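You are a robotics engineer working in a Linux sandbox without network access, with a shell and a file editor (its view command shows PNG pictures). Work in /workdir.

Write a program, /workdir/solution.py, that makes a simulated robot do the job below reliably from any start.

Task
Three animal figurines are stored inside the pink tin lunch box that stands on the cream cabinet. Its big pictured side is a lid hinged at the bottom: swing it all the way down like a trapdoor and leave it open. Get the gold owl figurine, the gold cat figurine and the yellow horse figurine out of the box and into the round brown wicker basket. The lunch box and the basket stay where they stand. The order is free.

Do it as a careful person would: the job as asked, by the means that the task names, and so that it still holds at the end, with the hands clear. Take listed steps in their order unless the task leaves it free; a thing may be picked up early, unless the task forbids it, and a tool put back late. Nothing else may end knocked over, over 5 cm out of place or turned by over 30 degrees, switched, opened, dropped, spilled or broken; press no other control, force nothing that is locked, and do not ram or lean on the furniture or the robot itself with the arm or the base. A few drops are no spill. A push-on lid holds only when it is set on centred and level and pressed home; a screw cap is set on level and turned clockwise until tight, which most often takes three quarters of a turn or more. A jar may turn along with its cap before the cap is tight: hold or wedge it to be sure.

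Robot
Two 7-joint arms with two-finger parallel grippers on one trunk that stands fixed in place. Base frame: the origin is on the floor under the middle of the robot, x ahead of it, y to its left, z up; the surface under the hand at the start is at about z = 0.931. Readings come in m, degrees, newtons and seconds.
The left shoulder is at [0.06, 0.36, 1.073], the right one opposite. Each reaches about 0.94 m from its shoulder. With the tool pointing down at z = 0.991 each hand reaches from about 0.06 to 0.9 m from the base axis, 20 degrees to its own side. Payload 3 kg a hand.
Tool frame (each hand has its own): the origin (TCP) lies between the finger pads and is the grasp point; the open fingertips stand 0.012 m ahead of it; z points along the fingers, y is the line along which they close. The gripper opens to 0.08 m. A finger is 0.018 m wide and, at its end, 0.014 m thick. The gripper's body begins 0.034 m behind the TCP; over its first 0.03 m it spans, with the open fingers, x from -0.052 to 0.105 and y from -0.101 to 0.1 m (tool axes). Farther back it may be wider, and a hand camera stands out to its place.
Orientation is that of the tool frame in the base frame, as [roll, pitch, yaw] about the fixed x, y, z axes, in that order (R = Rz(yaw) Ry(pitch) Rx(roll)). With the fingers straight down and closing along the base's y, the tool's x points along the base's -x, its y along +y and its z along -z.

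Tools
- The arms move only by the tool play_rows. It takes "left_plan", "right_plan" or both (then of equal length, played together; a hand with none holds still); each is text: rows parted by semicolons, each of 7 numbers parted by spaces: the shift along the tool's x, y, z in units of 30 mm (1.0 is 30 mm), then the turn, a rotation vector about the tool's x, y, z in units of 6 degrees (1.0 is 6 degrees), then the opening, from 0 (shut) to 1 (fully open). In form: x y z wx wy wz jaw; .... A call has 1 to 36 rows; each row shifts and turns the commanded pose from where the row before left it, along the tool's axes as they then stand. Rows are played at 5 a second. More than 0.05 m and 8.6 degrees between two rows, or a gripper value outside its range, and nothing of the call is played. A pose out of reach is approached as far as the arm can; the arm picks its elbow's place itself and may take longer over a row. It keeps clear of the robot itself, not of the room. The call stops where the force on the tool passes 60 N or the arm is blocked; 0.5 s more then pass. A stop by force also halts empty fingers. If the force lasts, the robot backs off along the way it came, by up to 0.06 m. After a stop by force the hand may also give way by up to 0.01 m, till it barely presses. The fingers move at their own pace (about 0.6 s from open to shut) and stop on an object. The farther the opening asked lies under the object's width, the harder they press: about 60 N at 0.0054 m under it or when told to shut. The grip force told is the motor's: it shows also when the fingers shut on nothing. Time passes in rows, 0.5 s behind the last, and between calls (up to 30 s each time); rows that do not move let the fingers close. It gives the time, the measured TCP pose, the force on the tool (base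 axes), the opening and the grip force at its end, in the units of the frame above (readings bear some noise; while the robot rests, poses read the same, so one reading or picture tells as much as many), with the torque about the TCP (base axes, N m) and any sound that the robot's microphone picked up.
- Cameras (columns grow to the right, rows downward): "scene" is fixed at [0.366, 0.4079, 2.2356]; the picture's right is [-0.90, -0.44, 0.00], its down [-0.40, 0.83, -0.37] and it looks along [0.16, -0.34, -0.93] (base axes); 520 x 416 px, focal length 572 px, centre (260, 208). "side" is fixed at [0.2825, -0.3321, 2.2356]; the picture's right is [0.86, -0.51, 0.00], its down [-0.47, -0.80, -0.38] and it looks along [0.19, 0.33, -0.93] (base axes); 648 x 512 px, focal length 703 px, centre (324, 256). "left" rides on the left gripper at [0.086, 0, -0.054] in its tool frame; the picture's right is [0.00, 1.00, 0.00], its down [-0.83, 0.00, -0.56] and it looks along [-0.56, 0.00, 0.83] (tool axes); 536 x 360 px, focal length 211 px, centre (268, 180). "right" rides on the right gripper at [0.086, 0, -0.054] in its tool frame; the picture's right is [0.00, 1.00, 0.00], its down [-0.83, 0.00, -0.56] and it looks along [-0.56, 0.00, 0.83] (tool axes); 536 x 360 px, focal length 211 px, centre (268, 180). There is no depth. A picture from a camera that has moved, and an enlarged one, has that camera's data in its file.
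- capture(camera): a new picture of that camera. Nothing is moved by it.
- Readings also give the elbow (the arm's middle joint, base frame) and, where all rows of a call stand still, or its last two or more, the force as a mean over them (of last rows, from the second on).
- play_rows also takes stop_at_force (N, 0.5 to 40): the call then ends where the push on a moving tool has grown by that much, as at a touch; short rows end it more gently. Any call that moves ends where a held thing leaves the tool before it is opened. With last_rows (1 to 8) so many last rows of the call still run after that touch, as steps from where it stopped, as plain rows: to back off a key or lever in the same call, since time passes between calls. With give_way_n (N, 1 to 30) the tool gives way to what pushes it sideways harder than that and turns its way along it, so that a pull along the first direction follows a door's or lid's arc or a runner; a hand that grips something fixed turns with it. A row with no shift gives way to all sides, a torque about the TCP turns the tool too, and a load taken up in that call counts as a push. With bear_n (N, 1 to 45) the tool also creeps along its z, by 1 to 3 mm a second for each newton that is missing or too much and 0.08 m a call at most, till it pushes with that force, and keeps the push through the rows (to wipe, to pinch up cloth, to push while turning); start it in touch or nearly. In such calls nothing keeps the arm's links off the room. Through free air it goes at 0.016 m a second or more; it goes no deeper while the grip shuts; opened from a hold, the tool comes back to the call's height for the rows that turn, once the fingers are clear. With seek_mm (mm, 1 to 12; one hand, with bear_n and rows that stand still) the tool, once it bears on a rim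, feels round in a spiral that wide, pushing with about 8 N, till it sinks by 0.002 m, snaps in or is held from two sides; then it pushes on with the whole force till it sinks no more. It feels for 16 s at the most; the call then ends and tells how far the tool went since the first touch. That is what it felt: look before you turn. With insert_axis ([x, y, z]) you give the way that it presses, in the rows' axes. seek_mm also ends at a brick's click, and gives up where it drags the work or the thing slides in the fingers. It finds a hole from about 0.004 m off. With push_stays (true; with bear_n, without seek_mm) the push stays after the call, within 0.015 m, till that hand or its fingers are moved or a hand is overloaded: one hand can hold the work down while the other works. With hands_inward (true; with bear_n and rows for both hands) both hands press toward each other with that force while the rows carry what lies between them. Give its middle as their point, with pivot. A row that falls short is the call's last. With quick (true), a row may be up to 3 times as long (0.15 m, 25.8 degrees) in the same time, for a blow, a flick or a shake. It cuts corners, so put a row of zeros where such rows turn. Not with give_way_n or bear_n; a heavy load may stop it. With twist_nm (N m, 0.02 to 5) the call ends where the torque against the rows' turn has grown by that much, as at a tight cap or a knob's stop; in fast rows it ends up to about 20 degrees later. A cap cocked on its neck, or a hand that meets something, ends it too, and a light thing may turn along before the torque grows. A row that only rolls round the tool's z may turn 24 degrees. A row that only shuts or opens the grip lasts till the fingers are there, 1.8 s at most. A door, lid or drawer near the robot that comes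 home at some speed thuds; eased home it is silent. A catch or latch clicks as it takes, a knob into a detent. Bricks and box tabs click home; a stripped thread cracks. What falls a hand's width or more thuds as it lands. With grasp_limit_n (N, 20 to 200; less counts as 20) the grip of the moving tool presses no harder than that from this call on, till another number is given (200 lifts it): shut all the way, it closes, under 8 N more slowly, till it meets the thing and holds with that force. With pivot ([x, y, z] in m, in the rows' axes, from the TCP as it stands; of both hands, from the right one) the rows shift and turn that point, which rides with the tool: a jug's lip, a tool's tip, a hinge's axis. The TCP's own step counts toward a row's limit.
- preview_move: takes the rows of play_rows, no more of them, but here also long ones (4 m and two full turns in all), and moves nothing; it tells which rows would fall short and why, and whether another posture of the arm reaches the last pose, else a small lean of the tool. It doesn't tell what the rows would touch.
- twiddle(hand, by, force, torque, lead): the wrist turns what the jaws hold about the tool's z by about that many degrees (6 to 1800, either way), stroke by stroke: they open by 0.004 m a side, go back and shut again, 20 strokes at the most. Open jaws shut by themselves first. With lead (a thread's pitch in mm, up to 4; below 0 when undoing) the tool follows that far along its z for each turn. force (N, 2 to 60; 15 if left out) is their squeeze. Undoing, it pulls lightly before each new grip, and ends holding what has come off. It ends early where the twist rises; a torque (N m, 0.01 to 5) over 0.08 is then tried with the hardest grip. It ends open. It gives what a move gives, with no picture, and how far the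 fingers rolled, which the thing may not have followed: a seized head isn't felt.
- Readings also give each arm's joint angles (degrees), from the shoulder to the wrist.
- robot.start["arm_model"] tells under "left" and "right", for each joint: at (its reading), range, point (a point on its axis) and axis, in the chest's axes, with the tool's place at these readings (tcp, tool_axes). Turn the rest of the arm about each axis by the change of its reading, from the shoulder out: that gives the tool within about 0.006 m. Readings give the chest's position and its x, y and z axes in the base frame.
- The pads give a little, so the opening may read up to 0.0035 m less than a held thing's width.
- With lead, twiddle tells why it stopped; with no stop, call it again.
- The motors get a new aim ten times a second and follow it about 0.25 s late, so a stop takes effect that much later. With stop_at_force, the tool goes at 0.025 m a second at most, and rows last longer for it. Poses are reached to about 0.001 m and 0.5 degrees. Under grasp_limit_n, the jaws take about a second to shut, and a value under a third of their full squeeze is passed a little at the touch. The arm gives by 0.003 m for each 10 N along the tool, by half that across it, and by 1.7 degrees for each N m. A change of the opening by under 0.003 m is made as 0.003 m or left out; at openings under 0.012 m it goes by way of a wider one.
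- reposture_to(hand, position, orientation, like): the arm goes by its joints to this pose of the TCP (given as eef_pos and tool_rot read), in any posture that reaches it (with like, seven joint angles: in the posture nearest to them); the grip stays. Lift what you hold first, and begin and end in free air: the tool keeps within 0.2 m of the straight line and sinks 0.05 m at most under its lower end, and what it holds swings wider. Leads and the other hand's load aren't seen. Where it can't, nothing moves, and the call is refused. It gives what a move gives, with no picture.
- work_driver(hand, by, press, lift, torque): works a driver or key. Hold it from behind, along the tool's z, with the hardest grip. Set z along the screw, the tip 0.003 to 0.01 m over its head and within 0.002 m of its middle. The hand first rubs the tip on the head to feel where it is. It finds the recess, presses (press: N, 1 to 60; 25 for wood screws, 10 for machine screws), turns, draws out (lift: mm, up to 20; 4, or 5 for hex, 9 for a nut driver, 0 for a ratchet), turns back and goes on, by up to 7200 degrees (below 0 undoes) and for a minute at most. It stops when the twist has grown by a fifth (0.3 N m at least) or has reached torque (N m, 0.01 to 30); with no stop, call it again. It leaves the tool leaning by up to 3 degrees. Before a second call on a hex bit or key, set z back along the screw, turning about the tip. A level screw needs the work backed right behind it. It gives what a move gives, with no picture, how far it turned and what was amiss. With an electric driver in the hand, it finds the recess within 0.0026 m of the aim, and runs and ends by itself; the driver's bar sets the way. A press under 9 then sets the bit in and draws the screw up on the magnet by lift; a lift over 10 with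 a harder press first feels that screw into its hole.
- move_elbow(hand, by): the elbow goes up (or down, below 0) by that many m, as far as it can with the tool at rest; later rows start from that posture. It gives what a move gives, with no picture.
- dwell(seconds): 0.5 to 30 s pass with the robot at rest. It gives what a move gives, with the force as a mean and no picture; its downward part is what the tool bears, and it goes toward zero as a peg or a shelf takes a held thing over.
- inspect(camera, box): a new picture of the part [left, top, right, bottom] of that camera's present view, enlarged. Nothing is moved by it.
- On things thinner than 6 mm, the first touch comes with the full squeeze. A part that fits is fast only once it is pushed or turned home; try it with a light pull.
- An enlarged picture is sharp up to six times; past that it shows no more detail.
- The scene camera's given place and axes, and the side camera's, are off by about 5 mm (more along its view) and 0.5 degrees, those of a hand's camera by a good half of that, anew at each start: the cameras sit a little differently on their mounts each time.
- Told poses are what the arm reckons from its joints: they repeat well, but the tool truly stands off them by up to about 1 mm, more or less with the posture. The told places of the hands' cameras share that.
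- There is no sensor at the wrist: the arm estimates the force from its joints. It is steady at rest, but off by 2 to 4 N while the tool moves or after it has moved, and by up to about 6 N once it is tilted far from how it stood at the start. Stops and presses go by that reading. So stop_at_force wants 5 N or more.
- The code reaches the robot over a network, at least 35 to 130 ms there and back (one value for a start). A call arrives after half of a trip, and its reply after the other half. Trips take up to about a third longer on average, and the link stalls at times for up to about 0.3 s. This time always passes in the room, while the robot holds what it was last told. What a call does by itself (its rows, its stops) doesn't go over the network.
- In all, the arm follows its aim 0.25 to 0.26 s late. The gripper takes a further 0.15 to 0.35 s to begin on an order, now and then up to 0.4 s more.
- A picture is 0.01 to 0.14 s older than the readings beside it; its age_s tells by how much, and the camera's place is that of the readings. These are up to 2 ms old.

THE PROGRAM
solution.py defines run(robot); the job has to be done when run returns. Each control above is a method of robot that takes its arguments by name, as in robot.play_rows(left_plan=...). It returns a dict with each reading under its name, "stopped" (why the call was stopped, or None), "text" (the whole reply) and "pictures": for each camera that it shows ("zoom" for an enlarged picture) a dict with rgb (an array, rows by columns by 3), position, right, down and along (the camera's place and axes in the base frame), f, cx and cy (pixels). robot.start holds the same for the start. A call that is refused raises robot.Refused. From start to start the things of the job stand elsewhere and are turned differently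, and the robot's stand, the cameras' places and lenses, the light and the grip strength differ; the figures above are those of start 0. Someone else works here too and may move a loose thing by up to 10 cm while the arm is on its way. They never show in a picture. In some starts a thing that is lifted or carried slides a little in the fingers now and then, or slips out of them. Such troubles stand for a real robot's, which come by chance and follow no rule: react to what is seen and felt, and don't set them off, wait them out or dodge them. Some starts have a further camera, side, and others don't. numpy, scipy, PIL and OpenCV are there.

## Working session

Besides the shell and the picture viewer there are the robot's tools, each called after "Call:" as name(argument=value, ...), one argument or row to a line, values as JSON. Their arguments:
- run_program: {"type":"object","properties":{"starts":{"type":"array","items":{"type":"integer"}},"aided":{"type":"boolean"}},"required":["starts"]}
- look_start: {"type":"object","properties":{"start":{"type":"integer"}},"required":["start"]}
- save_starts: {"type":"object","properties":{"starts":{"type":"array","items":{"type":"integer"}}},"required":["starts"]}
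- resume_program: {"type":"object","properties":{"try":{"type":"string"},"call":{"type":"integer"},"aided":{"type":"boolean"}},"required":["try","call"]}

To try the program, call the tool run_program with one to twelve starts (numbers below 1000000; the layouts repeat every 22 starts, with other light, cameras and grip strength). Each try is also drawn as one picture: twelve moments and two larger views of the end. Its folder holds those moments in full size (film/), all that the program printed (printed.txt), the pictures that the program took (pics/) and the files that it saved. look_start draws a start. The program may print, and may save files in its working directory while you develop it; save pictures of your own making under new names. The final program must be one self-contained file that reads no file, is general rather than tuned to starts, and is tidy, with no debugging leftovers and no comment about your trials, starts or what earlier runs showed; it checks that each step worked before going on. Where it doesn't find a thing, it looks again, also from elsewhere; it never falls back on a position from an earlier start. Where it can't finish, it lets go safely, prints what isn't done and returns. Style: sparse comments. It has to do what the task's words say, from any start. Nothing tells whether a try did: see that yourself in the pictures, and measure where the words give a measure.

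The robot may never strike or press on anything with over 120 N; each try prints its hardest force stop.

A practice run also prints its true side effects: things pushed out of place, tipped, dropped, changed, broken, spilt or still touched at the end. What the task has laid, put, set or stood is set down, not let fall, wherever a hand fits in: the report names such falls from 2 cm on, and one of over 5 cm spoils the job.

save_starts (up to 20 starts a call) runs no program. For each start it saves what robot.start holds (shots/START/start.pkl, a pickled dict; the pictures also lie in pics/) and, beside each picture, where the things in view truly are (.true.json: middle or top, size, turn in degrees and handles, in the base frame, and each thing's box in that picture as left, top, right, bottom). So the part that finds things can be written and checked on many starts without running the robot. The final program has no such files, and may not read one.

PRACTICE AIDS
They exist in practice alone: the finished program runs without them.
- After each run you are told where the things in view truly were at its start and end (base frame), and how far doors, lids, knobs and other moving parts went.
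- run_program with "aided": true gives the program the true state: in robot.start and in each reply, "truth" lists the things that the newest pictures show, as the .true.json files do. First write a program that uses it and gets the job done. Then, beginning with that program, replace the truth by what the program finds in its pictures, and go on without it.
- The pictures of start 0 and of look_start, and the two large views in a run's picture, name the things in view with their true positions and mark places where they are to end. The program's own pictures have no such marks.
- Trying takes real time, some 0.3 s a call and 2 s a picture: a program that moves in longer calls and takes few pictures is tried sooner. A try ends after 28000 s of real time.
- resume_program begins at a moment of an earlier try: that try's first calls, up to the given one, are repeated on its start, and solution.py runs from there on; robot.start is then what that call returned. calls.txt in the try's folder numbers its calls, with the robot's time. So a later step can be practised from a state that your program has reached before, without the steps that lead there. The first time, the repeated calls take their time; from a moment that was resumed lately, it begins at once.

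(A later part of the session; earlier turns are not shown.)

```bash
cd /workdir && cat dev/p3_room.py dev/p4_rig.py
```

```text
# ---------------------------------------------------------------- the things of the job

@dataclass
class Grip:
    point: tuple
    width: float
    across: tuple = None  # closing direction; None for a round part
    cost: float = 0.0


@dataclass
class Shape:
    """A figurine at nominal size: a round foot and ellipsoids (middle, half axes, pitch); it faces +x."""
    foot_radius: float
    foot_height: float
    parts: list
    grips: list

    def __post_init__(self):
        half = self.foot_height / 2
        rim = heading(np.arange(0, 360, 30.0)) * (self.foot_radius - half) + half * UP
        balls = [np.column_stack([rim, np.full(len(rim), half)])]
        for middle, size, pitch in self.parts:
            longest, radius = np.argmax(size), np.sort(size)[1]
            reach = turn(EY, pitch)[:, longest] * (size[longest] - radius) * 0.8
            count = 1 if size[longest] < 1.2 * radius else 2 if size[longest] < 2.5 * radius else 3
            balls.append(row_of_balls(middle - reach * (count > 1), middle + reach, radius, count))
        self.balls = np.vstack(balls)
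        self.middles = np.array([middle for middle, _, _ in self.parts])
        self.stretches = np.array([turn(EY, pitch) * size for _, size, pitch in self.parts])
        self.shrinks = np.linalg.inv(self.stretches)
        counts = [int(4 + 550 * size.sum()) for _, size, _ in self.parts]
        self.owners = np.repeat(np.arange(len(counts)), counts)
        self.circles = np.vstack([ring_strokes(0, 1, count) for count in counts])

    def outline(self, eye):
        """Strokes round each part and round the foot, and which of them lie on the silhouette."""
        eyes = np.einsum("pij,pj->pi", self.shrinks, eye - self.middles)
        near = 1 / norm(eyes)[:, None] ** 2
        side = unit(np.cross(eyes, (0.1, 0.2, 1))) * np.sqrt(np.maximum(1 - near, 0.01))
        centres, firsts, seconds = np.einsum("pij,kpj->kpi", self.stretches,
                                             [eyes * near, side, np.cross(unit(eyes), side)])[:, self.owners, None]
        body = (self.middles[self.owners, None] + centres
                + self.circles[..., :1] * firsts + self.circles[..., 1:2] * seconds)
        rings = [ring_strokes(self.foot_height * UP, self.foot_radius, 32),
                 ring_strokes(0, self.foot_radius, 32)[:, ::-1]]
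        strokes = np.vstack([body, *rings])
        rays = unit((strokes[:, 0] - eye) @ np.swapaxes(self.shrinks, 1, 2))
        covered = (norm(eyes)[:, None] ** 2 - np.einsum("pni,pi->pn", rays, eyes) ** 2 < 0.98).any(0)
        wall = rings[1][:, 1] @ eye > self.foot_radius ** 2
        rims = np.concatenate([wall != (eye[2] > self.foot_height), wall != (eye[2] < 0)])
        flipped = len(body) + np.flatnonzero(np.tile(wall, 2))
        strokes[flipped] = strokes[flipped, ::-1]
        return strokes, np.append(np.ones(len(body), bool), rims) & ~covered


def parts(*rows):
    """Ellipsoids given in mm; one on the left side stands for a pair."""
    return [(np.array([x, side, z]) / 1000, np.array(size) / 1000, pitch)
            for (x, y, z), size, pitch in rows for side in sorted({y, -abs(y)})]


SHAPES = {
    "horse": Shape(0.0207, 0.006,
                   parts(((0.5, 0, 41.5), (23.5, 8.7, 9), 0), ((16.5, 0, 58), (9, 5, 16), 28),
                         ((31, 0, 70), (13, 4.5, 6), 21), ((21, 3.5, 78), (1.8, 1.4, 4), 0),
                         ((16.3, 5.4, 23), (2.7, 3, 17), 0), ((-15, 5.4, 23), (2.7, 3, 17), 0),
                         ((-22, 0, 36.5), (2.6, 2, 11), 0), ((0, 0, 47.5), (6, 8.7, 4.3), 0)),
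                   [Grip((0.021, 0, 0.063), 0.011, EY), Grip((0.005, 0, 0.043), 0.017, EY),
                    Grip((0, 0, 0.042), 0.048, EX, 2)]),
    "cat": Shape(0.0232, 0.0075,
                 parts(((-2, 0, 31.7), (18.7, 17.3, 26), 0), ((5.6, 0, 67.5), (13.5, 14.5, 13), 0),
                       ((5, 9, 83), (3, 3.3, 7.7), 0), ((15.7, 7, 21), (4.4, 3.7, 14.4), 0),
                       ((-17.5, -13, 30), (2.7, 2.5, 20), 0)),
                 [Grip((0.0056, 0, 0.0665), 0.029), Grip((-0.002, 0, 0.033), 0.035)]),
    "owl": Shape(0.0203, 0.0075,
                 parts(((0, 0, 32), (17, 18.7, 25.4), 0), ((1.3, 0, 63.5), (14.8, 16.7, 14), 0),
                       ((0.6, 12.5, 78), (2.3, 2.5, 6.5), 0), ((14, 8, 65), (2.7, 5.7, 6.3), 0)),
                 [Grip((0.0013, 0, 0.0635), 0.0335), Grip((0, 0, 0.032), 0.037)]),
}


@dataclass
class Figure:
    name: str
    frame: np.ndarray
    scale: float = 1.0

    @property
    def shape(self):
        return SHAPES[self.name]

    @property
    def middle(self):
        return self.frame[:3, 3] + 0.036 * self.scale * self.frame[:3, 2]

    @property
    def upright(self):
        return self.frame[2, 2] > 0.95

    def balls(self):
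        balls = self.shape.balls * self.scale
        return np.column_stack([to_world(self.frame, balls[:, :3]), balls[:, 3]])

    def shifted(self, by):
        return Figure(self.name, shifted(self.frame, by), self.scale)

    def changed(self, by):
        axes = turn(by[3:6], 1) @ self.frame[:3, :3]
        place = self.middle + by[:3] - 0.036 * self.scale * axes[:, 2]
        return Figure(self.name, pose(place, axes), self.scale + by[6])

    def outline(self, eye):
        strokes, shown = self.shape.outline(to_local(self.frame, eye) / self.scale)
        return to_world(self.frame, strokes * self.scale), shown


@dataclass
class Box:
    """Its frame lies in the middle of the hinge, x into the box, z up. Sizes are nominal, times scale."""
    frame: np.ndarray
    scale: float
    angle: float
    HALF, FRONT, BACK, TOP, LID, WALL, HINGE = 0.1065, 0.0032, 0.0873, 0.1706, 0.1706, 0.0013, 0.005

    def up_lid(self, angle):
        return self.frame[:3, :3] @ turn(EY, -angle) @ UP

    def lid_frame(self):
        return self.frame @ pose(np.zeros(3), turn(EY, -self.angle))

    def distance(self, points):
        local = to_local(self.frame, points) / self.scale
        low, high = np.array([(self.FRONT, -self.HALF, -self.HINGE), (self.BACK, self.HALF, self.TOP)])
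        hollow = block_distance(local, low + (-1, 0.003, 0.003), high - 0.003)
        walls = np.maximum(block_distance(local, low, high), -hollow)
        walls = np.where(hollow < 0, np.hypot(hollow, np.maximum(self.FRONT - local[..., 0], 0)), walls)
        handle = block_distance(local, (0.04, -0.048, self.TOP), (0.05, 0.048, self.TOP + 0.029))
        return np.minimum(walls, handle) * self.scale

    def lid_distance(self, points):
        local = to_local(self.lid_frame(), points) / self.scale
        return block_distance(local, (-0.002, -self.HALF, 0), (0.002, self.HALF, self.LID)) * self.scale

    def changed(self, by):
        frame = pose(self.frame[:3, 3] + by[:3], turn(UP, by[3]) @ self.frame[:3, :3])
        return Box(frame, self.scale + by[4], self.angle + by[5])

    def outline(self, eye):
        """Strokes along the edges, and which of them can show from the eye."""
        body, facing = block_strokes((self.FRONT, -self.HALF, -self.HINGE), (self.BACK, self.HALF, self.TOP),
                                     to_local(self.frame, eye) / self.scale, (7, 14, 12))
        near_rim = (body[:, 0, 0] == self.FRONT) & (facing == 2)
        body[near_rim] = np.clip(body[near_rim], (0, self.WALL - self.HALF, -1),
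                                 (1, self.HALF - self.WALL, self.TOP - self.WALL))
        shown = (facing > 0) & (body[:, 0, 2] > 0)
        lid, facing = block_strokes((-self.WALL, -self.HALF, 0), (self.WALL, self.HALF, self.LID),
                                    to_local(self.lid_frame(), eye) / self.scale, (0, 14, 12))
        return (np.vstack([to_world(self.frame, body * self.scale), to_world(self.lid_frame(), lid * self.scale)]),
                np.append(shown, (facing == 1) & (lid[:, 0, 2] > 0)))


@dataclass
class Basket:
    foot: np.ndarray
    radius: float
    height: float
    TAPER, FLOOR, WALL = 0.81, 0.005, 0.004

    def holds(self, figure):
        offset = figure.middle - self.foot
        return norm(offset[:2]) < 0.8 * self.radius and offset[2] < self.height

    def distance(self, points):
        local = points - self.foot
        flat = np.stack([norm(local[..., :2]), local[..., 2]], -1)
        half = self.WALL / 2
        base = np.array([self.TAPER * self.radius - half, 0])
        wall = np.array([self.radius - half, self.height - half]) - base
        share = np.clip((flat - base) @ wall / (wall @ wall), 0, 1)
        return norm(flat - base - share[..., None] * wall) - half

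    def changed(self, by):
        return Basket(self.foot + (*by[:2], 0), self.radius + by[2], self.height + by[3])

    def outline(self, eye):
        """The outer edge of the far rim, the inner edge of the near one, and the wall's outline."""
        top, away = self.foot + self.height * UP, eye - self.foot
        level = self.radius * (self.TAPER + (1 - self.TAPER) * away[2] / self.height)
        grazing = np.degrees(np.arccos(min(level / norm(away[:2]), 1)))
        bearing = np.degrees(np.arctan2(away[1], away[0]))
        rings = [ring_strokes(top, self.radius, 48), ring_strokes(top, self.radius - self.WALL, 48),
                 ring_strokes(self.foot, self.TAPER * self.radius, 48)]
        near = np.abs((np.arange(48) * 7.5 - bearing + 180) % 360 - 180) < grazing
        sides = [line_strokes(self.foot + self.TAPER * self.radius * side, top + self.radius * side, 6)
                 for side in heading(bearing + np.array([-grazing, grazing]))]
        return np.vstack(rings + sides), np.concatenate([~near, near, near, np.full(12, grazing > 25)])


@dataclass
class Room:
    """What the arms have to keep clear of. The shelf fills x > 0, y > 0 of its frame."""
    table: float
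    box: Box = None
    basket: Basket = None
    shelf: np.ndarray = None
    figures: dict = field(default_factory=dict)
    edges: tuple = None
    with_lid: bool = True

    def without(self, name):
        return replace(self, figures={key: figure for key, figure in self.figures.items() if key != name})

    def with_thing(self, thing):
        if isinstance(thing, Figure):
            return self.without(thing.name)
        return replace(self, box=thing) if isinstance(thing, Box) else replace(self, basket=None)

    def shelf_distance(self, points):
        if self.shelf is None:
            return np.full(points.shape[:-1], np.inf)
        return block_distance(to_local(self.shelf, points), (0, 0, -3), (3, 3, 3))

    def distance(self, points, floors=True):
        flat = points.reshape(-1, 3)
        gap = self.shelf_distance(flat)
        if floors:
            gap = np.minimum(gap, flat[:, 2] - self.table)
        things = [(f.middle, 0.15, lambda p, balls=f.balls(): balls_distance(p, balls)) for f in self.figures.values()]
        if self.box:
            things.append((self.box.frame[:3, 3], 0.36, self.box.distance))
            if self.with_lid and floors:
                things.append((self.box.frame[:3, 3], 0.34, self.box.lid_distance))
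        if self.basket:
            things.append((self.basket.foot, 0.26, self.basket.distance))
        for middle, reach, distance in things:
            near = norm(flat - middle) < reach
            gap[near] = np.minimum(gap[near], distance(flat[near]))
        return gap.reshape(points.shape[:-1])

    def level(self, points):
        """Height of what a thing at each of the points would rest on."""
        x, y, _ = np.moveaxis(to_local(self.box.frame, points) / self.box.scale, -1, 0)
        on_tin = np.where(x > 0, 0.002, Box.HINGE + 0.001 - x * np.cos(np.radians(self.box.angle)))
        height = np.where((np.abs(y) < Box.HALF) & (x > -Box.LID) & (x < Box.BACK), on_tin, 0)
        in_basket = norm((points - self.basket.foot)[..., :2]) < self.basket.radius
        return self.table + np.where(in_basket, Basket.FLOOR, height)

    def inland(self, points):
        """How far the points lie inside the edges of the cabinet's top, or of the open lid."""
        x, y, _ = np.moveaxis(to_local(self.box.frame, points), -1, 0)
        front, back, right = self.edges
        return np.maximum(np.minimum.reduce([x - front, back - x, y - right]),
                          np.minimum.reduce([x + Box.LID, Box.BACK - x, Box.HALF - np.abs(y)]))

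    def shows(self, eye, points):
        """Which of the points aren't hidden from the eye."""
        way, gone, free = unit(eye - points), np.full(len(points), 0.005), np.ones(len(points), bool)
        things = replace(self, table=-1.0, shelf=None)
        for _ in range(24):
            gap = things.distance(points + np.minimum(gone, norm(eye - points))[:, None] * way)
            free &= gap > 0.0004
            gone += np.maximum(gap, 0.0025)
        return free

    def clearance(self, tools, balls, floors=True):
        return (self.distance(to_world(tools, balls[:, :3]), floors) - balls[:, 3]).min(-1)


# ---------------------------------------------------------------- moving the arms

class Rig:
    """The robot's controls, with moves that are checked against the room first."""

    def __init__(self, robot):
        self.robot = robot
        self.state = dict(robot.start)
        self.arms = {hand: Arm(hand, robot.start) for hand in HANDS}
        self.opening = {hand: FULL_OPEN for hand in HANDS}
        self.random = np.random.default_rng(2)

    def call(self, control, **arguments):
        try:
            reply = getattr(self.robot, control)(**arguments)
        except self.robot.Refused as why:
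            raise Trouble(f"{control} was refused: {why}") from None
        self.state.update(reply)
        return reply

    def tool(self, hand):
        axes = Rotation.from_euler("xyz", self.state[hand + "_tool_rot"], degrees=True).as_matrix()
        return pose(self.state[hand + "_eef_pos"], axes)

    def joints(self, hand):
        return np.array(self.state[hand + "_joint angles"])

    def width(self, hand):
        return self.state[hand + "_gripper_width"]

    def play(self, hand, rows, **options):
        """Returns why the rows were stopped, or None."""
        for first in range(0, len(rows), 36):
            plan = "; ".join(" ".join(f"{value:.5f}" for value in row) for row in rows[first:first + 36])
            stopped = self.call("play_rows", **{hand + "_plan": plan}, **options)["stopped"]
            if stopped:
                return stopped
        return None

    def follow(self, hand, goals, speed=0.12, openings=None, **options):
        """Straight lines through the goals. Returns why the move was stopped, or None."""
        here, rows = self.tool(hand), []
        for index, goal in enumerate(goals):
            if openings is not None:
                self.opening[hand] = openings[index]
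            count = max(norm(goal[:3, 3] - here[:3, 3]) / (speed / 5), norm(twist(here, goal)) / 6, 1)
            for step in between(here, goal, int(np.ceil(count))):
                rows.append([*to_local(here, step[:3, 3]) / 0.03, *twist(here, step) / 6,
                             self.opening[hand] / FULL_OPEN])
                here = step
        return self.play(hand, rows, **options)

    def move(self, hand, goals, **options):
        stopped = self.follow(hand, goals, **options)
        if stopped:
            raise Trouble(stopped)

    def set_opening(self, hand, opening, **options):
        self.opening[hand] = min(opening, FULL_OPEN)
        self.play(hand, [[0] * 6 + [self.opening[hand] / FULL_OPEN]] * 3, **options)

    def settle(self):
        self.call("dwell", seconds=0.6)

    def balls_before(self, camera):
        """The parts of the robot that may stand in the camera's way."""
        balls = []
        for hand, arm in self.arms.items():
            if hand == camera:
                fingers = finger_balls(self.width(hand))
                balls.append(np.column_stack([to_world(self.tool(hand), fingers[:, :3]), fingers[:, 3] + 0.005]))
            else:
                balls.append(np.column_stack([arm.centres(self.joints(hand)[None])[0], arm.radii + 0.004]))
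        return np.vstack(balls)

    def clearance(self, room, hand, q, with_hand=True, other=None):
        """Least gap of the arm in each posture to the room, the two arm stands and the other arm."""
        arm, idle = self.arms[hand], HANDS[hand == "left"]
        centres = arm.centres(q)
        gaps = room.distance(centres)
        if not with_hand:
            gaps[:, -len(HAND_OUTLINE):] = 1
        other = self.joints(idle) if other is None else other
        body = [np.column_stack([self.arms[idle].centres(other[None])[0], self.arms[idle].radii + 0.02])[::2]]
        body += [row_of_balls(a.shoulder - 0.2 * UP, a.shoulder, 0.11, 3) for a in self.arms.values()]
        gaps[:, 6:] = np.minimum(gaps[:, 6:], balls_distance(centres[:, 6:], np.vstack(body)))
        return (gaps - arm.radii).min(1)

    def track(self, room, hand, q, paths):
        """Follows each path from its posture. Returns the first and last postures and a cost (inf: no way)."""
        arm = self.arms[hand]
        q, first, cost = q.copy(), None, np.zeros(len(q))
        for index in range(paths.shape[1]):
            alive = np.flatnonzero(np.isfinite(cost))
            if not len(alive):
                break
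            moved, arrived = arm.solve(q[alive], paths[alive, index], 5 if index else 14)
            gap = self.clearance(room, hand, moved, with_hand=False, other=PARKED)
            smooth = (np.abs(moved - q[alive]).max(1) < 40) | (index == 0)
            here = arm.strain(moved) + 4 * np.maximum(1 - gap / 0.06, 0) ** 2
            cost[alive] = np.where(arrived & smooth & (gap > 0.012), np.maximum(cost[alive], here), np.inf)
            q[alive] = moved
            first = q.copy() if index == 0 else first
        return first, q, cost

    def best_postures(self, room, hand, paths, tries=12):
        """For each path, the best posture to begin it in, the posture at its end, and the cost."""
        arm = self.arms[hand]
        first, last, cost = np.zeros((len(paths), 7)), np.zeros((len(paths), 7)), np.full(len(paths), np.inf)
        near = np.flatnonzero(arm.within_reach(paths).all(1))
        if len(near):
            guesses = arm.guesses(paths[near, 0], tries)
            guesses[:, 0] = self.joints(hand)
            starts, ends, costs = self.track(room, hand, guesses.reshape(-1, 7), np.repeat(paths[near], tries, 0))
            costs += 0.003 * norm(starts - self.joints(hand))
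            best = costs.reshape(-1, tries).argmin(1) + tries * np.arange(len(near))
            first[near], last[near], cost[near] = starts[best], ends[best], costs[best]
        return first, last, cost

    def choose(self, room, paths, costs, hands=HANDS):
        """The best of the paths, as its index, the hand for it and the posture to begin it in."""
        paths, offers = np.array(paths), []
        for hand in hands:
            first, _, cost = self.best_postures(room, hand, paths)
            index = np.argmin(cost + costs)
            offers.append(((cost + costs)[index], index, hand, first[index]))
        cost, index, hand, q = min(offers, key=lambda offer: offer[0])
        if not np.isfinite(cost):
            raise Trouble("no clear posture reaches there")
        return index, hand, q

    def route(self, room, hand, goal):
        """Postures to pass on a clear way to the goal."""
        start = self.joints(hand)
        ends = self.clearance(room, hand, np.array([start, goal]))

        def clear(a, b):
            a, b = np.broadcast_arrays(a, b)
            share = np.linspace(0, 1, int(np.abs(b - a).max() / 6) + 3)[:, None, None]
            q = (a + share * (b - a)).reshape(-1, 7)
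            wanted = np.minimum(ends[0] + 0.0004 * norm(q - start), ends[1] + 0.0004 * norm(q - goal)) - 0.006
            return (self.clearance(room, hand, q) > np.minimum(wanted, 0.03)).reshape(len(share), -1).all(0)

        if clear(start[None], goal[None])[0]:
            return [goal]
        arm = self.arms[hand]
        for spread in (12, 20, 35):
            vias = start + self.random.uniform(0, 1, (100, 1)) * (goal - start)
            vias = np.clip(vias + self.random.normal(0, spread, vias.shape), arm.low + 10, arm.high - 10)
            vias = vias[(self.clearance(room, hand, vias) > 0.04) & (vias[:, 3] > 45)]
            if not len(vias):
                continue
            pairs = list(product(vias[clear(start, vias)], vias[clear(goal, vias)]))
            pairs.sort(key=lambda pair: norm(pair[0] - start) + norm(pair[1] - pair[0]) + norm(goal - pair[1]))
            for a, b in pairs[:60]:
                if clear(a[None], b[None])[0]:
                    return [a, b, goal]
        raise Trouble("no clear way for the arm")

    def travel(self, room, hand, goal):
        """Takes the empty hand to a posture, in legs short enough to keep to the checked way."""
        for via in self.route(room, hand, goal):
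            start = self.joints(hand)
            far = np.abs(via - start).max()
            for q in np.linspace(start, via, int(np.ceil((far - 0.5) / 45)) + 1)[1:]:
                tool = self.arms[hand].tool_at(q)
                angles = Rotation.from_matrix(tool[:3, :3]).as_euler("xyz", degrees=True)
                stopped = self.call("reposture_to", hand=hand, position=tool[:3, 3].tolist(),
                                    orientation=angles.tolist(), like=q.tolist())["stopped"]
                if stopped:
                    raise Trouble(stopped)

    def park(self, room, hand):
        if np.abs(self.joints(hand) - PARKED).max() > 10:
            self.travel(room, hand, PARKED)

    def bring(self, room, hand, q):
        self.park(room, HANDS[hand == "left"])
        self.travel(room, hand, q)
```

```bash
cd /workdir && cat dev/p5_plan.py dev/aid_common.py dev/aid_job.py
```

```text
# ---------------------------------------------------------------- planning the lid and the transfers

def lid_stroke(box, lean, aside, flip):
    """Tool poses and openings: into the gap behind the lid, then down with the lid resting on the near finger."""
    hinge = box.frame[:3, 3] + aside * box.frame[:3, 1]
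    length = box.LID * box.scale

    def tool(tip, tilt):
        return aim(tip + TIP * box.up_lid(tilt), -box.up_lid(tilt), flip * box.frame[:3, 1])

    lid_edge = hinge + length * box.up_lid(box.angle) + 0.002 * box.up_lid(box.angle - 90)
    box_edge = hinge + box.scale * box.frame[:3, :3] @ (box.FRONT, 0, box.TOP)
    inward = box.up_lid(lean - 90)
    play = min(((box_edge - lid_edge) @ inward - FINGER) / 2, 0.008)
    opening = 0.022
    middle = lid_edge + (play - opening / 2) * inward
    poses = [tool(middle + back * box.up_lid(lean), lean) for back in (0.05, 0.008, -0.013)]
    openings = [opening] * 3
    for angle in np.linspace(box.angle + 8, 82.5, 26):
        tilt = np.interp(angle, (box.angle + 8, max(55, box.angle + 9)), (lean, 35))
        opening = np.interp(angle, (42, 72), (openings[0], FULL_OPEN))
        edge = hinge + length * box.up_lid(angle) - 0.002 * box.up_lid(angle - 90)
        poses.append(tool(edge - 0.015 * box.up_lid(tilt) + opening / 2 * box.up_lid(tilt - 90), tilt))
        openings.append(opening)
    return poses, openings


@dataclass
class Transfer:
    """One pick and place, as poses of the tool."""
    hand: str
    posture: np.ndarray
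    ready: np.ndarray
    grasp: np.ndarray
    width: float
    opening: float
    cost: float
    lifted_posture: np.ndarray
    way: list = None
    goal: np.ndarray = None
    fall: float = 0.0


def backed_off(tools, by=0.06):
    return shifted(tools, -by * tools[..., :3, 2])


def grasp_poses(figure, from_above):
    """Tool poses that grip the figurine, each with the width there and a cost."""
    axes = figure.frame[:3, :3]
    for grip in figure.shape.grips:
        point = figure.frame[:3, 3] + figure.scale * axes @ grip.point
        if grip.across is not None:
            closings = [axes @ grip.across]
        elif figure.upright:
            closings = heading(np.arange(0, 180, 15.0 if from_above else 7.5))
        else:
            closings = [unit(np.cross(UP, axes[:, 2]))]
        leans = (range(-30, 31, 10) if from_above and figure.upright else range(-60, 61, 15) if from_above
                 else range(-85, 86, 5) if figure.upright else range(-80, 81, 10))
        for closing, sign, lean in product(closings, (1, -1), leans):
            if abs(closing[2]) > 0.45 or (figure.upright and not from_above and abs(lean) < 40):
                continue
            y = sign * closing
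            z = turn(y, lean) @ unit(y * y[2] - UP)
            for short in (0.004, 0.007) if from_above else (0.001, 0.005):
                tool = aim(point - short * z, z, np.cross(y, z))
                yield tool, grip.width * figure.scale, grip.cost + 150 * short


def free_grasps(room, figure, from_above):
    """The grasps at which the hand fits in, as arrays: tool poses, widths, openings and costs."""
    tools, widths, costs = map(np.array, zip(*grasp_poses(figure, from_above)))
    others = room.without(figure.name)
    ways = np.stack([backed_off(tools, by) for by in (0, 0.015, 0.035, 0.06)], 1)
    palm = np.minimum(others.clearance(ways, PALM).min(1),
                      (room.shelf_distance(to_world(ways, PALM[:, :3])) - PALM[:, 3]).min((1, 2)) / 2.5)
    openings, best = np.zeros(len(tools)), np.full(len(tools), -1.0)
    for width, play in product(set(widths), (0.002, 0.003, 0.004, 0.006, 0.010)):
        some = np.flatnonzero((widths == width) & (palm > 0.002))
        fingers = others.clearance(ways[some, :3], finger_balls(width + 2 * play)).min(1, initial=1)
        better = np.minimum(fingers, play) > best[some]
        best[some[better]], openings[some[better]] = np.minimum(fingers, play)[better], width + 2 * play
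    costs = costs + 4 * np.maximum(1 - palm / 0.012, 0) ** 2 + 4 * np.maximum(1 - best / 0.007, 0) ** 2
    keep = [i for i in np.argsort(costs) if best[i] > 0]
    return tools[keep], widths[keep], openings[keep], costs[keep]


def reachable_grasps(rig, room, figure, from_above):
    """The best grasps for each hand and each lean of the tool."""
    tools, widths, openings, costs = (column[:300] for column in free_grasps(room, figure, from_above))
    if not len(tools):
        return []
    paths = np.stack([backed_off(tools), tools, shifted(tools, 0.015 * UP)], 1)
    kinds = np.round(np.column_stack([tools[:, 2, 0] * 10, tools[:, 2, 3] * 500]))
    found = []
    for hand in HANDS:
        first, last, cost = rig.best_postures(room, hand, paths)
        cost, taken = cost + costs, []
        for i in np.argsort(cost)[:np.isfinite(cost).sum()]:
            if taken.count(tuple(kinds[i])) < 2:
                taken.append(tuple(kinds[i]))
                found.append(Transfer(hand, first[i], paths[i, 0], tools[i], widths[i], openings[i], cost[i], last[i]))
    return sorted(found, key=lambda transfer: transfer.cost)


def in_hand(figure, tool):
    balls = figure.balls()
    return np.column_stack([to_local(tool, balls[:, :3]), balls[:, 3]])


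def resting(tools, load, level):
    """The tool poses raised or lowered so that the load just touches the level."""
    lowest = (to_world(tools, load[:, :3])[..., 2] - load[:, 3]).min(-1)
    return shifted(tools, np.multiply.outer(level - lowest, UP))


def basket_spots(room, figure):
    """Places on the basket's floor, with costs: near the wall and close up, to leave room for the rest."""
    basket = room.basket
    ring = basket.TAPER * basket.radius - basket.WALL - 0.03
    spots = np.vstack([basket.foot + ring * heading(np.arange(0, 360, 20.0)), basket.foot])
    costs = np.append(np.zeros(len(spots) - 1), 2.0)
    inside = [other.balls() for other in room.without(figure.name).figures.values() if basket.holds(other)]
    if inside:
        gap = balls_distance(spots * (1, 1, 0), np.vstack(inside) * (1, 1, 0, 1)) - figure.shape.foot_radius
        costs += 150 * np.maximum(0.008 - gap, 0) + 100 * np.maximum(gap - 0.01, 0) * (len(inside) == 1)
    keep = np.flatnonzero(costs < costs.min() + 1.0)
    keep = keep[::1 + len(keep) // 8]
    return spots[keep], costs[keep]


def basket_goals(rig, room, figure, transfer):
    """Ways to end the transfer in the basket, with the figurine as low and as upright as the hand allows."""
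    basket, others = room.basket, room.without(figure.name)
    load = in_hand(figure, transfer.grasp)
    hand = np.vstack([PALM + (0, 0, 0, 0.003), finger_balls(transfer.width + 0.012) + (0, 0, 0, 0.001), load])
    spots, spot_costs = basket_spots(room, figure)
    grasp, middle = transfer.grasp[:3, :3], to_local(transfer.grasp, figure.middle)
    axis = grasp.T @ figure.frame[:3, 2]
    tilted = [grasp] if figure.upright else grasp @ turn(EY, np.arange(-90, 91, 15))
    tilted = [axes for axes in tilted if axes[2, 2] < -0.8]
    options = list(product(tilted, range(-160, 161, 20), range(len(spots))))
    if not options:
        return []
    axes = turn(UP, [yaw for _, yaw, _ in options]) @ np.array([axes for axes, _, _ in options])
    tools = resting(pose(spots[[spot for _, _, spot in options]] - axes @ middle, axes), load,
                    basket.foot[2] + basket.FLOOR)
    costs = np.array([spot_costs[spot] + 0.004 * abs(yaw) for _, yaw, spot in options]) + 1 - axes[:, 2] @ axis
    found, waiting = [], np.flatnonzero(rig.arms[transfer.hand].within_reach(tools))
    outside = replace(others, basket=None, figures={}).clearance(tools[waiting], PALM, floors=False)
    costs[waiting] += 3 * np.maximum(1 - outside / 0.02, 0) ** 2
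    waiting = waiting[outside > 0.005]
    for fall in (0, 0.003, 0.006, 0.009, 0.012, 0.016, 0.022, 0.03, 0.038):
        raised = shifted(tools[waiting], fall * UP)
        fits = others.clearance(raised, hand, floors=False) > 0
        found += [replace(transfer, goal=goal, fall=fall, cost=transfer.cost + cost + 250 * fall)
                  for goal, cost in zip(raised[fits], costs[waiting[fits]])]
        waiting = waiting[~fits]
        if len(found) > 30:
            break
    return found


def ways_to_basket(room, figure, transfer):
    """Corner points of the carry: straight across, round the box's corner, or over the box."""
    load = in_hand(figure, transfer.grasp)
    ends = np.array([transfer.grasp, transfer.goal])
    up, over = resting(ends, load, room.basket.foot[2] + room.basket.height + 0.02)
    start, end = to_local(room.box.frame, ends[:, :3, 3])
    corner = between(up, over, 2)[0]
    corner[:2, 3] = to_world(room.box.frame, np.array([(min(start[0], -0.13), end[1], 0)]))[0, :2]
    high = resting(ends, load, room.table + 0.235)
    return [([up, between(up, over, 2)[0], over], 0.0), ([up, corner, over], 0.3), ([*high, over], 1.5)]


def best_carry(rig, room, figure, transfers):
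    """The cheapest of the transfers whose way is clear for load, hand and arm."""
    others, best = room.without(figure.name), None
    transfers = sorted(transfers, key=lambda transfer: transfer.cost)
    for first in range(0, len(transfers), 90):
        if best and best.cost < transfers[first].cost + 0.7:
            break
        for hand in HANDS:
            batch, paths = [], []
            for transfer in transfers[first:first + 90]:
                if transfer.hand != hand:
                    continue
                corners = [transfer.grasp, *transfer.way, transfer.goal]
                path = np.array([step for a, b in zip(corners, corners[1:]) for step in between(a, b, 5)])
                balls = np.vstack([PALM, in_hand(figure, transfer.grasp)])
                gaps = others.clearance(path, balls, floors=False)
                if gaps.min() > min(0, others.clearance(transfer.grasp, balls, floors=False)) - 0.001:
                    tight = 2 * max(1 - gaps[5:-5].min() / 0.018, 0) ** 2
                    batch.append(replace(transfer, cost=transfer.cost + tight))
                    paths.append(path)
            if batch:
                starts = np.array([transfer.lifted_posture for transfer in batch])
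                costs = rig.track(others, hand, starts, np.array(paths))[2] + [transfer.cost for transfer in batch]
                if costs.min() < (best.cost if best else np.inf):
                    best = replace(batch[costs.argmin()], cost=costs.min())
    return best


def plan_to_basket(rig, room, figure, grasps):
    goals = [goal for transfer in grasps for goal in basket_goals(rig, room, figure, transfer)]
    goals = sorted(goals, key=lambda transfer: transfer.cost)[:300]
    return best_carry(rig, room, figure, [replace(goal, way=way, cost=goal.cost + cost)
                                          for goal in goals for way, cost in ways_to_basket(room, figure, goal)])


def plan_to_lid(rig, room, figure, grasps):
    """Draws the figurine out onto the open lid, where it can be gripped from above."""
    box, options = room.box, []
    side = np.sign(to_local(box.frame, room.basket.foot)[1])
    for transfer, (out, aside, cost), yaw in product(
            grasps[:16], ((0.125, 0.045, 0), (0.125, 0, 0.3), (0.10, 0.045, 0.8), (0.125, -0.045, 1)), (0, -20, 20)):
        spot = to_world(box.lid_frame(), box.scale * np.array([(0.002, side * aside, out)]))[0]
        load = in_hand(figure, transfer.grasp)
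        axes = turn(UP, yaw) @ transfer.grasp[:3, :3]
        goal = resting(pose(spot - axes @ to_local(transfer.grasp, figure.middle), axes), load, spot[2])
        lifted = shifted(transfer.grasp, max(goal[2, 3] - transfer.grasp[2, 3] + 0.005, 0.008) * UP)
        depth = to_local(box.frame, figure.middle)[0]
        drawn = shifted(lifted, -np.clip(depth + 0.045, 0, 0.12) * box.frame[:3, 0])
        options.append(replace(transfer, way=[lifted, drawn, shifted(goal, 0.012 * UP)], goal=goal,
                               cost=transfer.cost + cost + 0.01 * abs(yaw)))
    return best_carry(rig, room, figure, options)


def viewpoints(mount, target, bearings, elevations, distances, rolls):
    """Tool poses that turn the hand's camera on the target, a little away from the fingers."""
    tools = []
    for bearing, elevation, distance, roll in product(bearings, elevations, distances, rolls):
        away = turn(UP, bearing) @ turn(EY, -elevation)
        camera = aim(target + distance * away[:, 0], -away[:, 0], turn(away[:, 0], roll) @ -away[:, 1])
        tools.append(camera @ pose(np.zeros(3), turn(EX, -8)) @ np.linalg.inv(mount))
    return np.array(tools)


SHELF_TRUE={0:(-.292,.178),1:(-.228,.25),2:(-.128,.25),3:(-.179,.249),4:(-.286,.31),5:(-.134,.251),6:(-.124,.25),7:(-.336,.25),8:(-.291,.185),9:(-.252,.25),10:(-.137,.249),11:(-.357,.248),12:(-.285,.286),13:(-.258,.249),14:(-.287,.221),15:(-.131,.25),16:(-.185,.251),17:(-.29,.312),18:(-.294,.177),19:(-.374,.251),20:(-.253,.249),21:(-.29,.30)}
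PIV_TRUE=np.array([[0.733,0.187],[0.706,0.132],[0.592,0.171],[0.634,0.225],[0.778,0.037],[0.548,0.091],[0.603,0.111],[0.845,0.091],[0.716,0.277],[0.723,0.105],[0.585,0.215],[0.85,0.191],[0.773,0.083],[0.675,0.255],[0.778,0.08],[0.628,0.129],[0.663,0.125],[0.781,0.131],[0.699,0.279],[0.766,-0.334],[0.663,0.189],[0.723,0.061]])
def true_fig(n,t):
    sc=t['size'][2]/{'owl':0.084,'cat':0.0905,'horse':0.0765}[n]
    R=turn(UP,t['yaw']-90.0)
    p=np.array(t['centre']); p[2]=t['foot_top_z'][0]
    if n=='horse': p-=R[:,0]*0.008*sc
    return Figure(n,pose(p,R),sc)
def true_box(T):
    l=T['lunch box lid']; p=np.array(l['pivot']); ax=np.array(l['axis'])
    return Box(aim(p,UP,np.cross(UP,ax)),(T['lunch box']['foot_top_z'][1]-T['lunch box']['foot_top_z'][0])/0.2055 if 'lunch box' in T else 1.0,l['now'])
def true_room(T):
    box=true_box(T); b=T['wicker basket']; z=b['foot_top_z'][0]
    k=int(np.argmin(norm(PIV_TRUE-box.frame[:2,3])))
    return Room(z,box,Basket(np.array([*b['centre'][:2],z]),b['size'][0]/2,b['size'][2]),box.frame@pose(np.array([*SHELF_TRUE[k],0])),
                {n:true_fig(n,T[n+' figurine']) for n in SHAPES},(SHELF_TRUE[k][0]-0.045,SHELF_TRUE[k][0]+0.495,SHELF_TRUE[k][1]-0.665))
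import pickle,time
import builtins
_log=open("log.txt","w")
def print(*a): builtins.print(*a,file=_log,flush=True)
np.set_printoptions(precision=4, suppress=True, linewidth=200)
class DevRig(Rig):
    T={}
    def call(s,control,**kw):
        t0=s.state['clock']
        try: rep=super().call(control,**kw)
        except Trouble as e: print('   !!',e); raise
        for t in rep.get('truth',[]): s.T[t['name']]=t
        if control in('play_rows','reposture_to'):
            h=kw.get('hand') or ('left' if 'left_plan' in kw else 'right')
            extra={k:v for k,v in rep.items() if not k.startswith(('left','right','chest')) and k not in('stopped','text','clock','truth','pictures')}
            print('   ',control[:4],h[0],rep['clock'],rep[h+'_eef_pos'],'F',rep[h+'_ft_force'],'w',rep[h+'_gripper_width'],'q',s.joints(h).round().astype(int),
                  'dq',(s.joints(h)-kw['like']).round().astype(int) if 'like' in kw else '','gap %.3f'%s.clearance(s.room,h,s.joints(h)[None],False)[0] if hasattr(s,'room') else '',rep['stopped'] or '',extra or '')
        return rep
def proj(c,P):
    d=np.asarray(P)-c['position']; z=d@c['along']
    return np.stack([c['cx']+c['f']*(d@c['right'])/z,c['cy']+c['f']*(d@c['down'])/z],-1)
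def run(robot):
    rig=DevRig(robot); rig.T.update({t['name']:t for t in robot.start['truth']}); room=rig.room=true_room(rig.T); data=[]
    cp=lambda c:aim(c['position'],c['along'],c['right'])
    mount={h:np.linalg.inv(rig.tool(h))@cp(robot.start['pictures'][h]) for h in HANDS}
    def snap(label,cam,target=None,radius=0):
        c=dict(robot.start['pictures'][cam]); H,W=c['rgb'].shape[:2]
        if cam in HANDS:
            F=rig.tool(cam)@mount[cam]; c.update(position=F[:3,3],right=F[:3,0],down=F[:3,1],along=F[:3,2])
        box=[0,0,W,H]
        if target is not None:
            u=proj(c,target); r=c['f']*radius/max((target-c['position'])@c['along'],0.02)
            box=[int(max(0,u[0]-r)),int(max(0,u[1]-r)),int(min(W,u[0]+r)),int(min(H,u[1]+r))]
        try: p=dict(rig.call('inspect',camera=cam,box=box)['pictures']['zoom'])
        except Trouble: return
        p['rgb']=cv2.imencode('.png',p['rgb'])[1]
        data.append(dict(label=label,cam=cam,pic=p,truth=dict(rig.T),tools={h:rig.tool(h) for h in HANDS},q={h:rig.joints(h) for h in HANDS},w={h:rig.width(h) for h in HANDS}))
    def view(label,target,radius,bear,elev,dist,rolls,hands=HANDS):
        yaw=np.degrees(np.arctan2(*room.box.frame[1::-1,0]))
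        tools=viewpoints(mount['left'],target,yaw+np.array(bear),elev,dist,rolls)
        tools=tools[room.clearance(tools,HAND_OUTLINE)>0.03]
        _,h,q=rig.choose(room,tools[:,None],0,hands); rig.bring(room,h,q); rig.settle(); snap(label,h,target,radius); return h
    def boxmid(): return to_world(room.box.frame,np.array([[0.02,0,0.09]]))[0]
    def transfer(t,name,label):
        h=t.hand; f=room.figures[name]; print(label,name,h,'planned q',t.posture.round(),t.lifted_posture.round(),'w',t.width,t.opening,'fall',t.fall)
        rig.bring(room,h,t.posture); rig.move(h,[t.ready]); rig.settle()
        snap(label+'_ready_'+name,h,f.middle,0.08); snap(label+'_readyfull_'+name,h)
        rig.set_opening(h,t.opening)
        rig.move(h,[backed_off(t.grasp,0.035)],speed=0.06); rig.follow(h,[t.grasp],speed=0.025,stop_at_force=7)
        rig.set_opening(h,0,grasp_limit_n=40)
        rig.move(h,t.way[:1],speed=0.06); rig.move(h,t.way[1:],speed=0.06 if label=='out' else 0.12)
        if label=='in':
            rig.settle(); snap('over_'+name,h); snap('over_'+name,'scene',room.basket.foot,0.2); rig.move(h,[shifted(t.goal,0.03*UP)],speed=0.08)
        rig.follow(h,[shifted(t.goal,-0.002*UP)],speed=0.012,stop_at_force=6)
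        rig.set_opening(h,t.width+0.012)
        here=rig.tool(h); rig.move(h,[backed_off(here,0.05),shifted(backed_off(here,0.05),0.05*UP)],speed=0.08); rig.set_opening(h,0.08)
        room.figures[name]=replace(f,frame=t.goal@np.linalg.inv(t.grasp)@f.frame)
        snap(label+'_done_'+name,h); snap(label+'_done_'+name,'scene',room.figures[name].middle,0.15)
        tt=rig.T[name+' figurine']; print('  expected',room.figures[name].frame[:3,3],'true',true_fig(name,tt).frame[:3,3],tt['yaw'],tt['tilt'])
        if label=='out': room.figures[name]=replace(true_fig(name,tt),scale=f.scale)
    try:
        for c in('scene',*HANDS): snap('start',c)
        snap('start_box','scene',boxmid(),0.17)
        opts=list(product((10,18,25),(0.04,-0.04,0.075,-0.075),(1,-1))); strokes=[lid_stroke(room.box,*o) for o in opts]
        paths=np.array([s[0] for s in strokes])[:,[0,2,5,9,13,17,21,25,28]]; bare=replace(room,with_lid=False)
        gap=bare.clearance(paths,PALM)[:,:-2].min(1)
        i,h,q=rig.choose(bare,paths,np.array([0.04*o[0] for o in opts])+5*np.maximum(1-gap/0.015,0)**2); print('lid',opts[i],h,q.round(),gap[i])
        for b in((215,205,195),(145,155,165)): view('shut',boxmid(),0.16,b,(45,55),(0.33,),(0,),[h]); snap('shutfull',h)
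        snap('shut','scene',boxmid(),0.17)
        rig.bring(room,h,q); P,O=strokes[i]; rig.move(h,P[:1]); rig.settle(); snap('gap',h)
        rig.set_opening(h,O[0]); rig.move(h,P[1:2],speed=0.06); rig.follow(h,P[2:3],speed=0.015,stop_at_force=6)
        rig.move(h,P[3:],speed=0.05,openings=O[3:])
        out=shifted(P[-1],-0.02*room.box.frame[:3,0]); rig.move(h,[out],speed=0.012); rig.move(h,[shifted(out,0.12*UP)])
        snap('opened',h); snap('opened','scene',room.box.frame[:3,3],0.22); print('LID',rig.T['lunch box lid']); room.box=true_box(rig.T)
        inside=to_world(room.box.frame,np.array([[0.02,0,0.05]]))[0]
        for b in((205,195),(155,165,172)): h=view('inside',inside,0.11,b,(22,30),(0.25,0.29),(0,)); snap('insidefull',h)
        for b in((180,200,220),): h=view('basket',room.basket.foot+0.05*UP,0.13,b,(52,60),(0.3,0.34),(0,180)); snap('basket','scene',room.basket.foot,0.15)
        for n in SHAPES:
          try:
            f=room.figures[n]=true_fig(n,rig.T[n+' figurine'])
            transfer(plan_to_lid(rig,room,f,reachable_grasps(rig,room,f,False)),n,'out')
            f=room.figures[n]; room.basket=true_room(rig.T).basket
            if SIDE_VIEWS:
                for b in((265,255),(180,185)): view('side_'+n,f.middle+0.008*UP,0.055,b,(20,25),(0.2,0.23),(0,))
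            transfer(plan_to_basket(rig,room,f,reachable_grasps(rig,room,f,True)),n,'in')
          except (Trouble,AttributeError) as e:
            print('TROUBLE',n,e); builtins.print('TROUBLE',n,e)
            for h in HANDS:
                if np.abs(rig.joints(h)-PARKED).max()>10:
                    rig.set_opening(h,0.05); here=backed_off(rig.tool(h),0.05); rig.follow(h,[here,shifted(here,0.04*UP)])
            snap('lost_'+n,'scene'); f=room.figures[n]=replace(true_fig(n,rig.T[n+' figurine']),scale=f.scale); print(rig.T[n+' figurine'])
            for b in((215,205,195),(145,155,165)):
                try: view('lost_'+n,f.middle,0.2,b,(50,60),(0.3,),(0,180))
                except Trouble as e: print(e)
        for h in HANDS: rig.park(room,h)
        snap('end','scene'); snap('end_basket','scene',room.basket.foot,0.12)
    finally:
        pickle.dump(data,open('data.pkl','wb'))
SIDE_VIEWS=False
```

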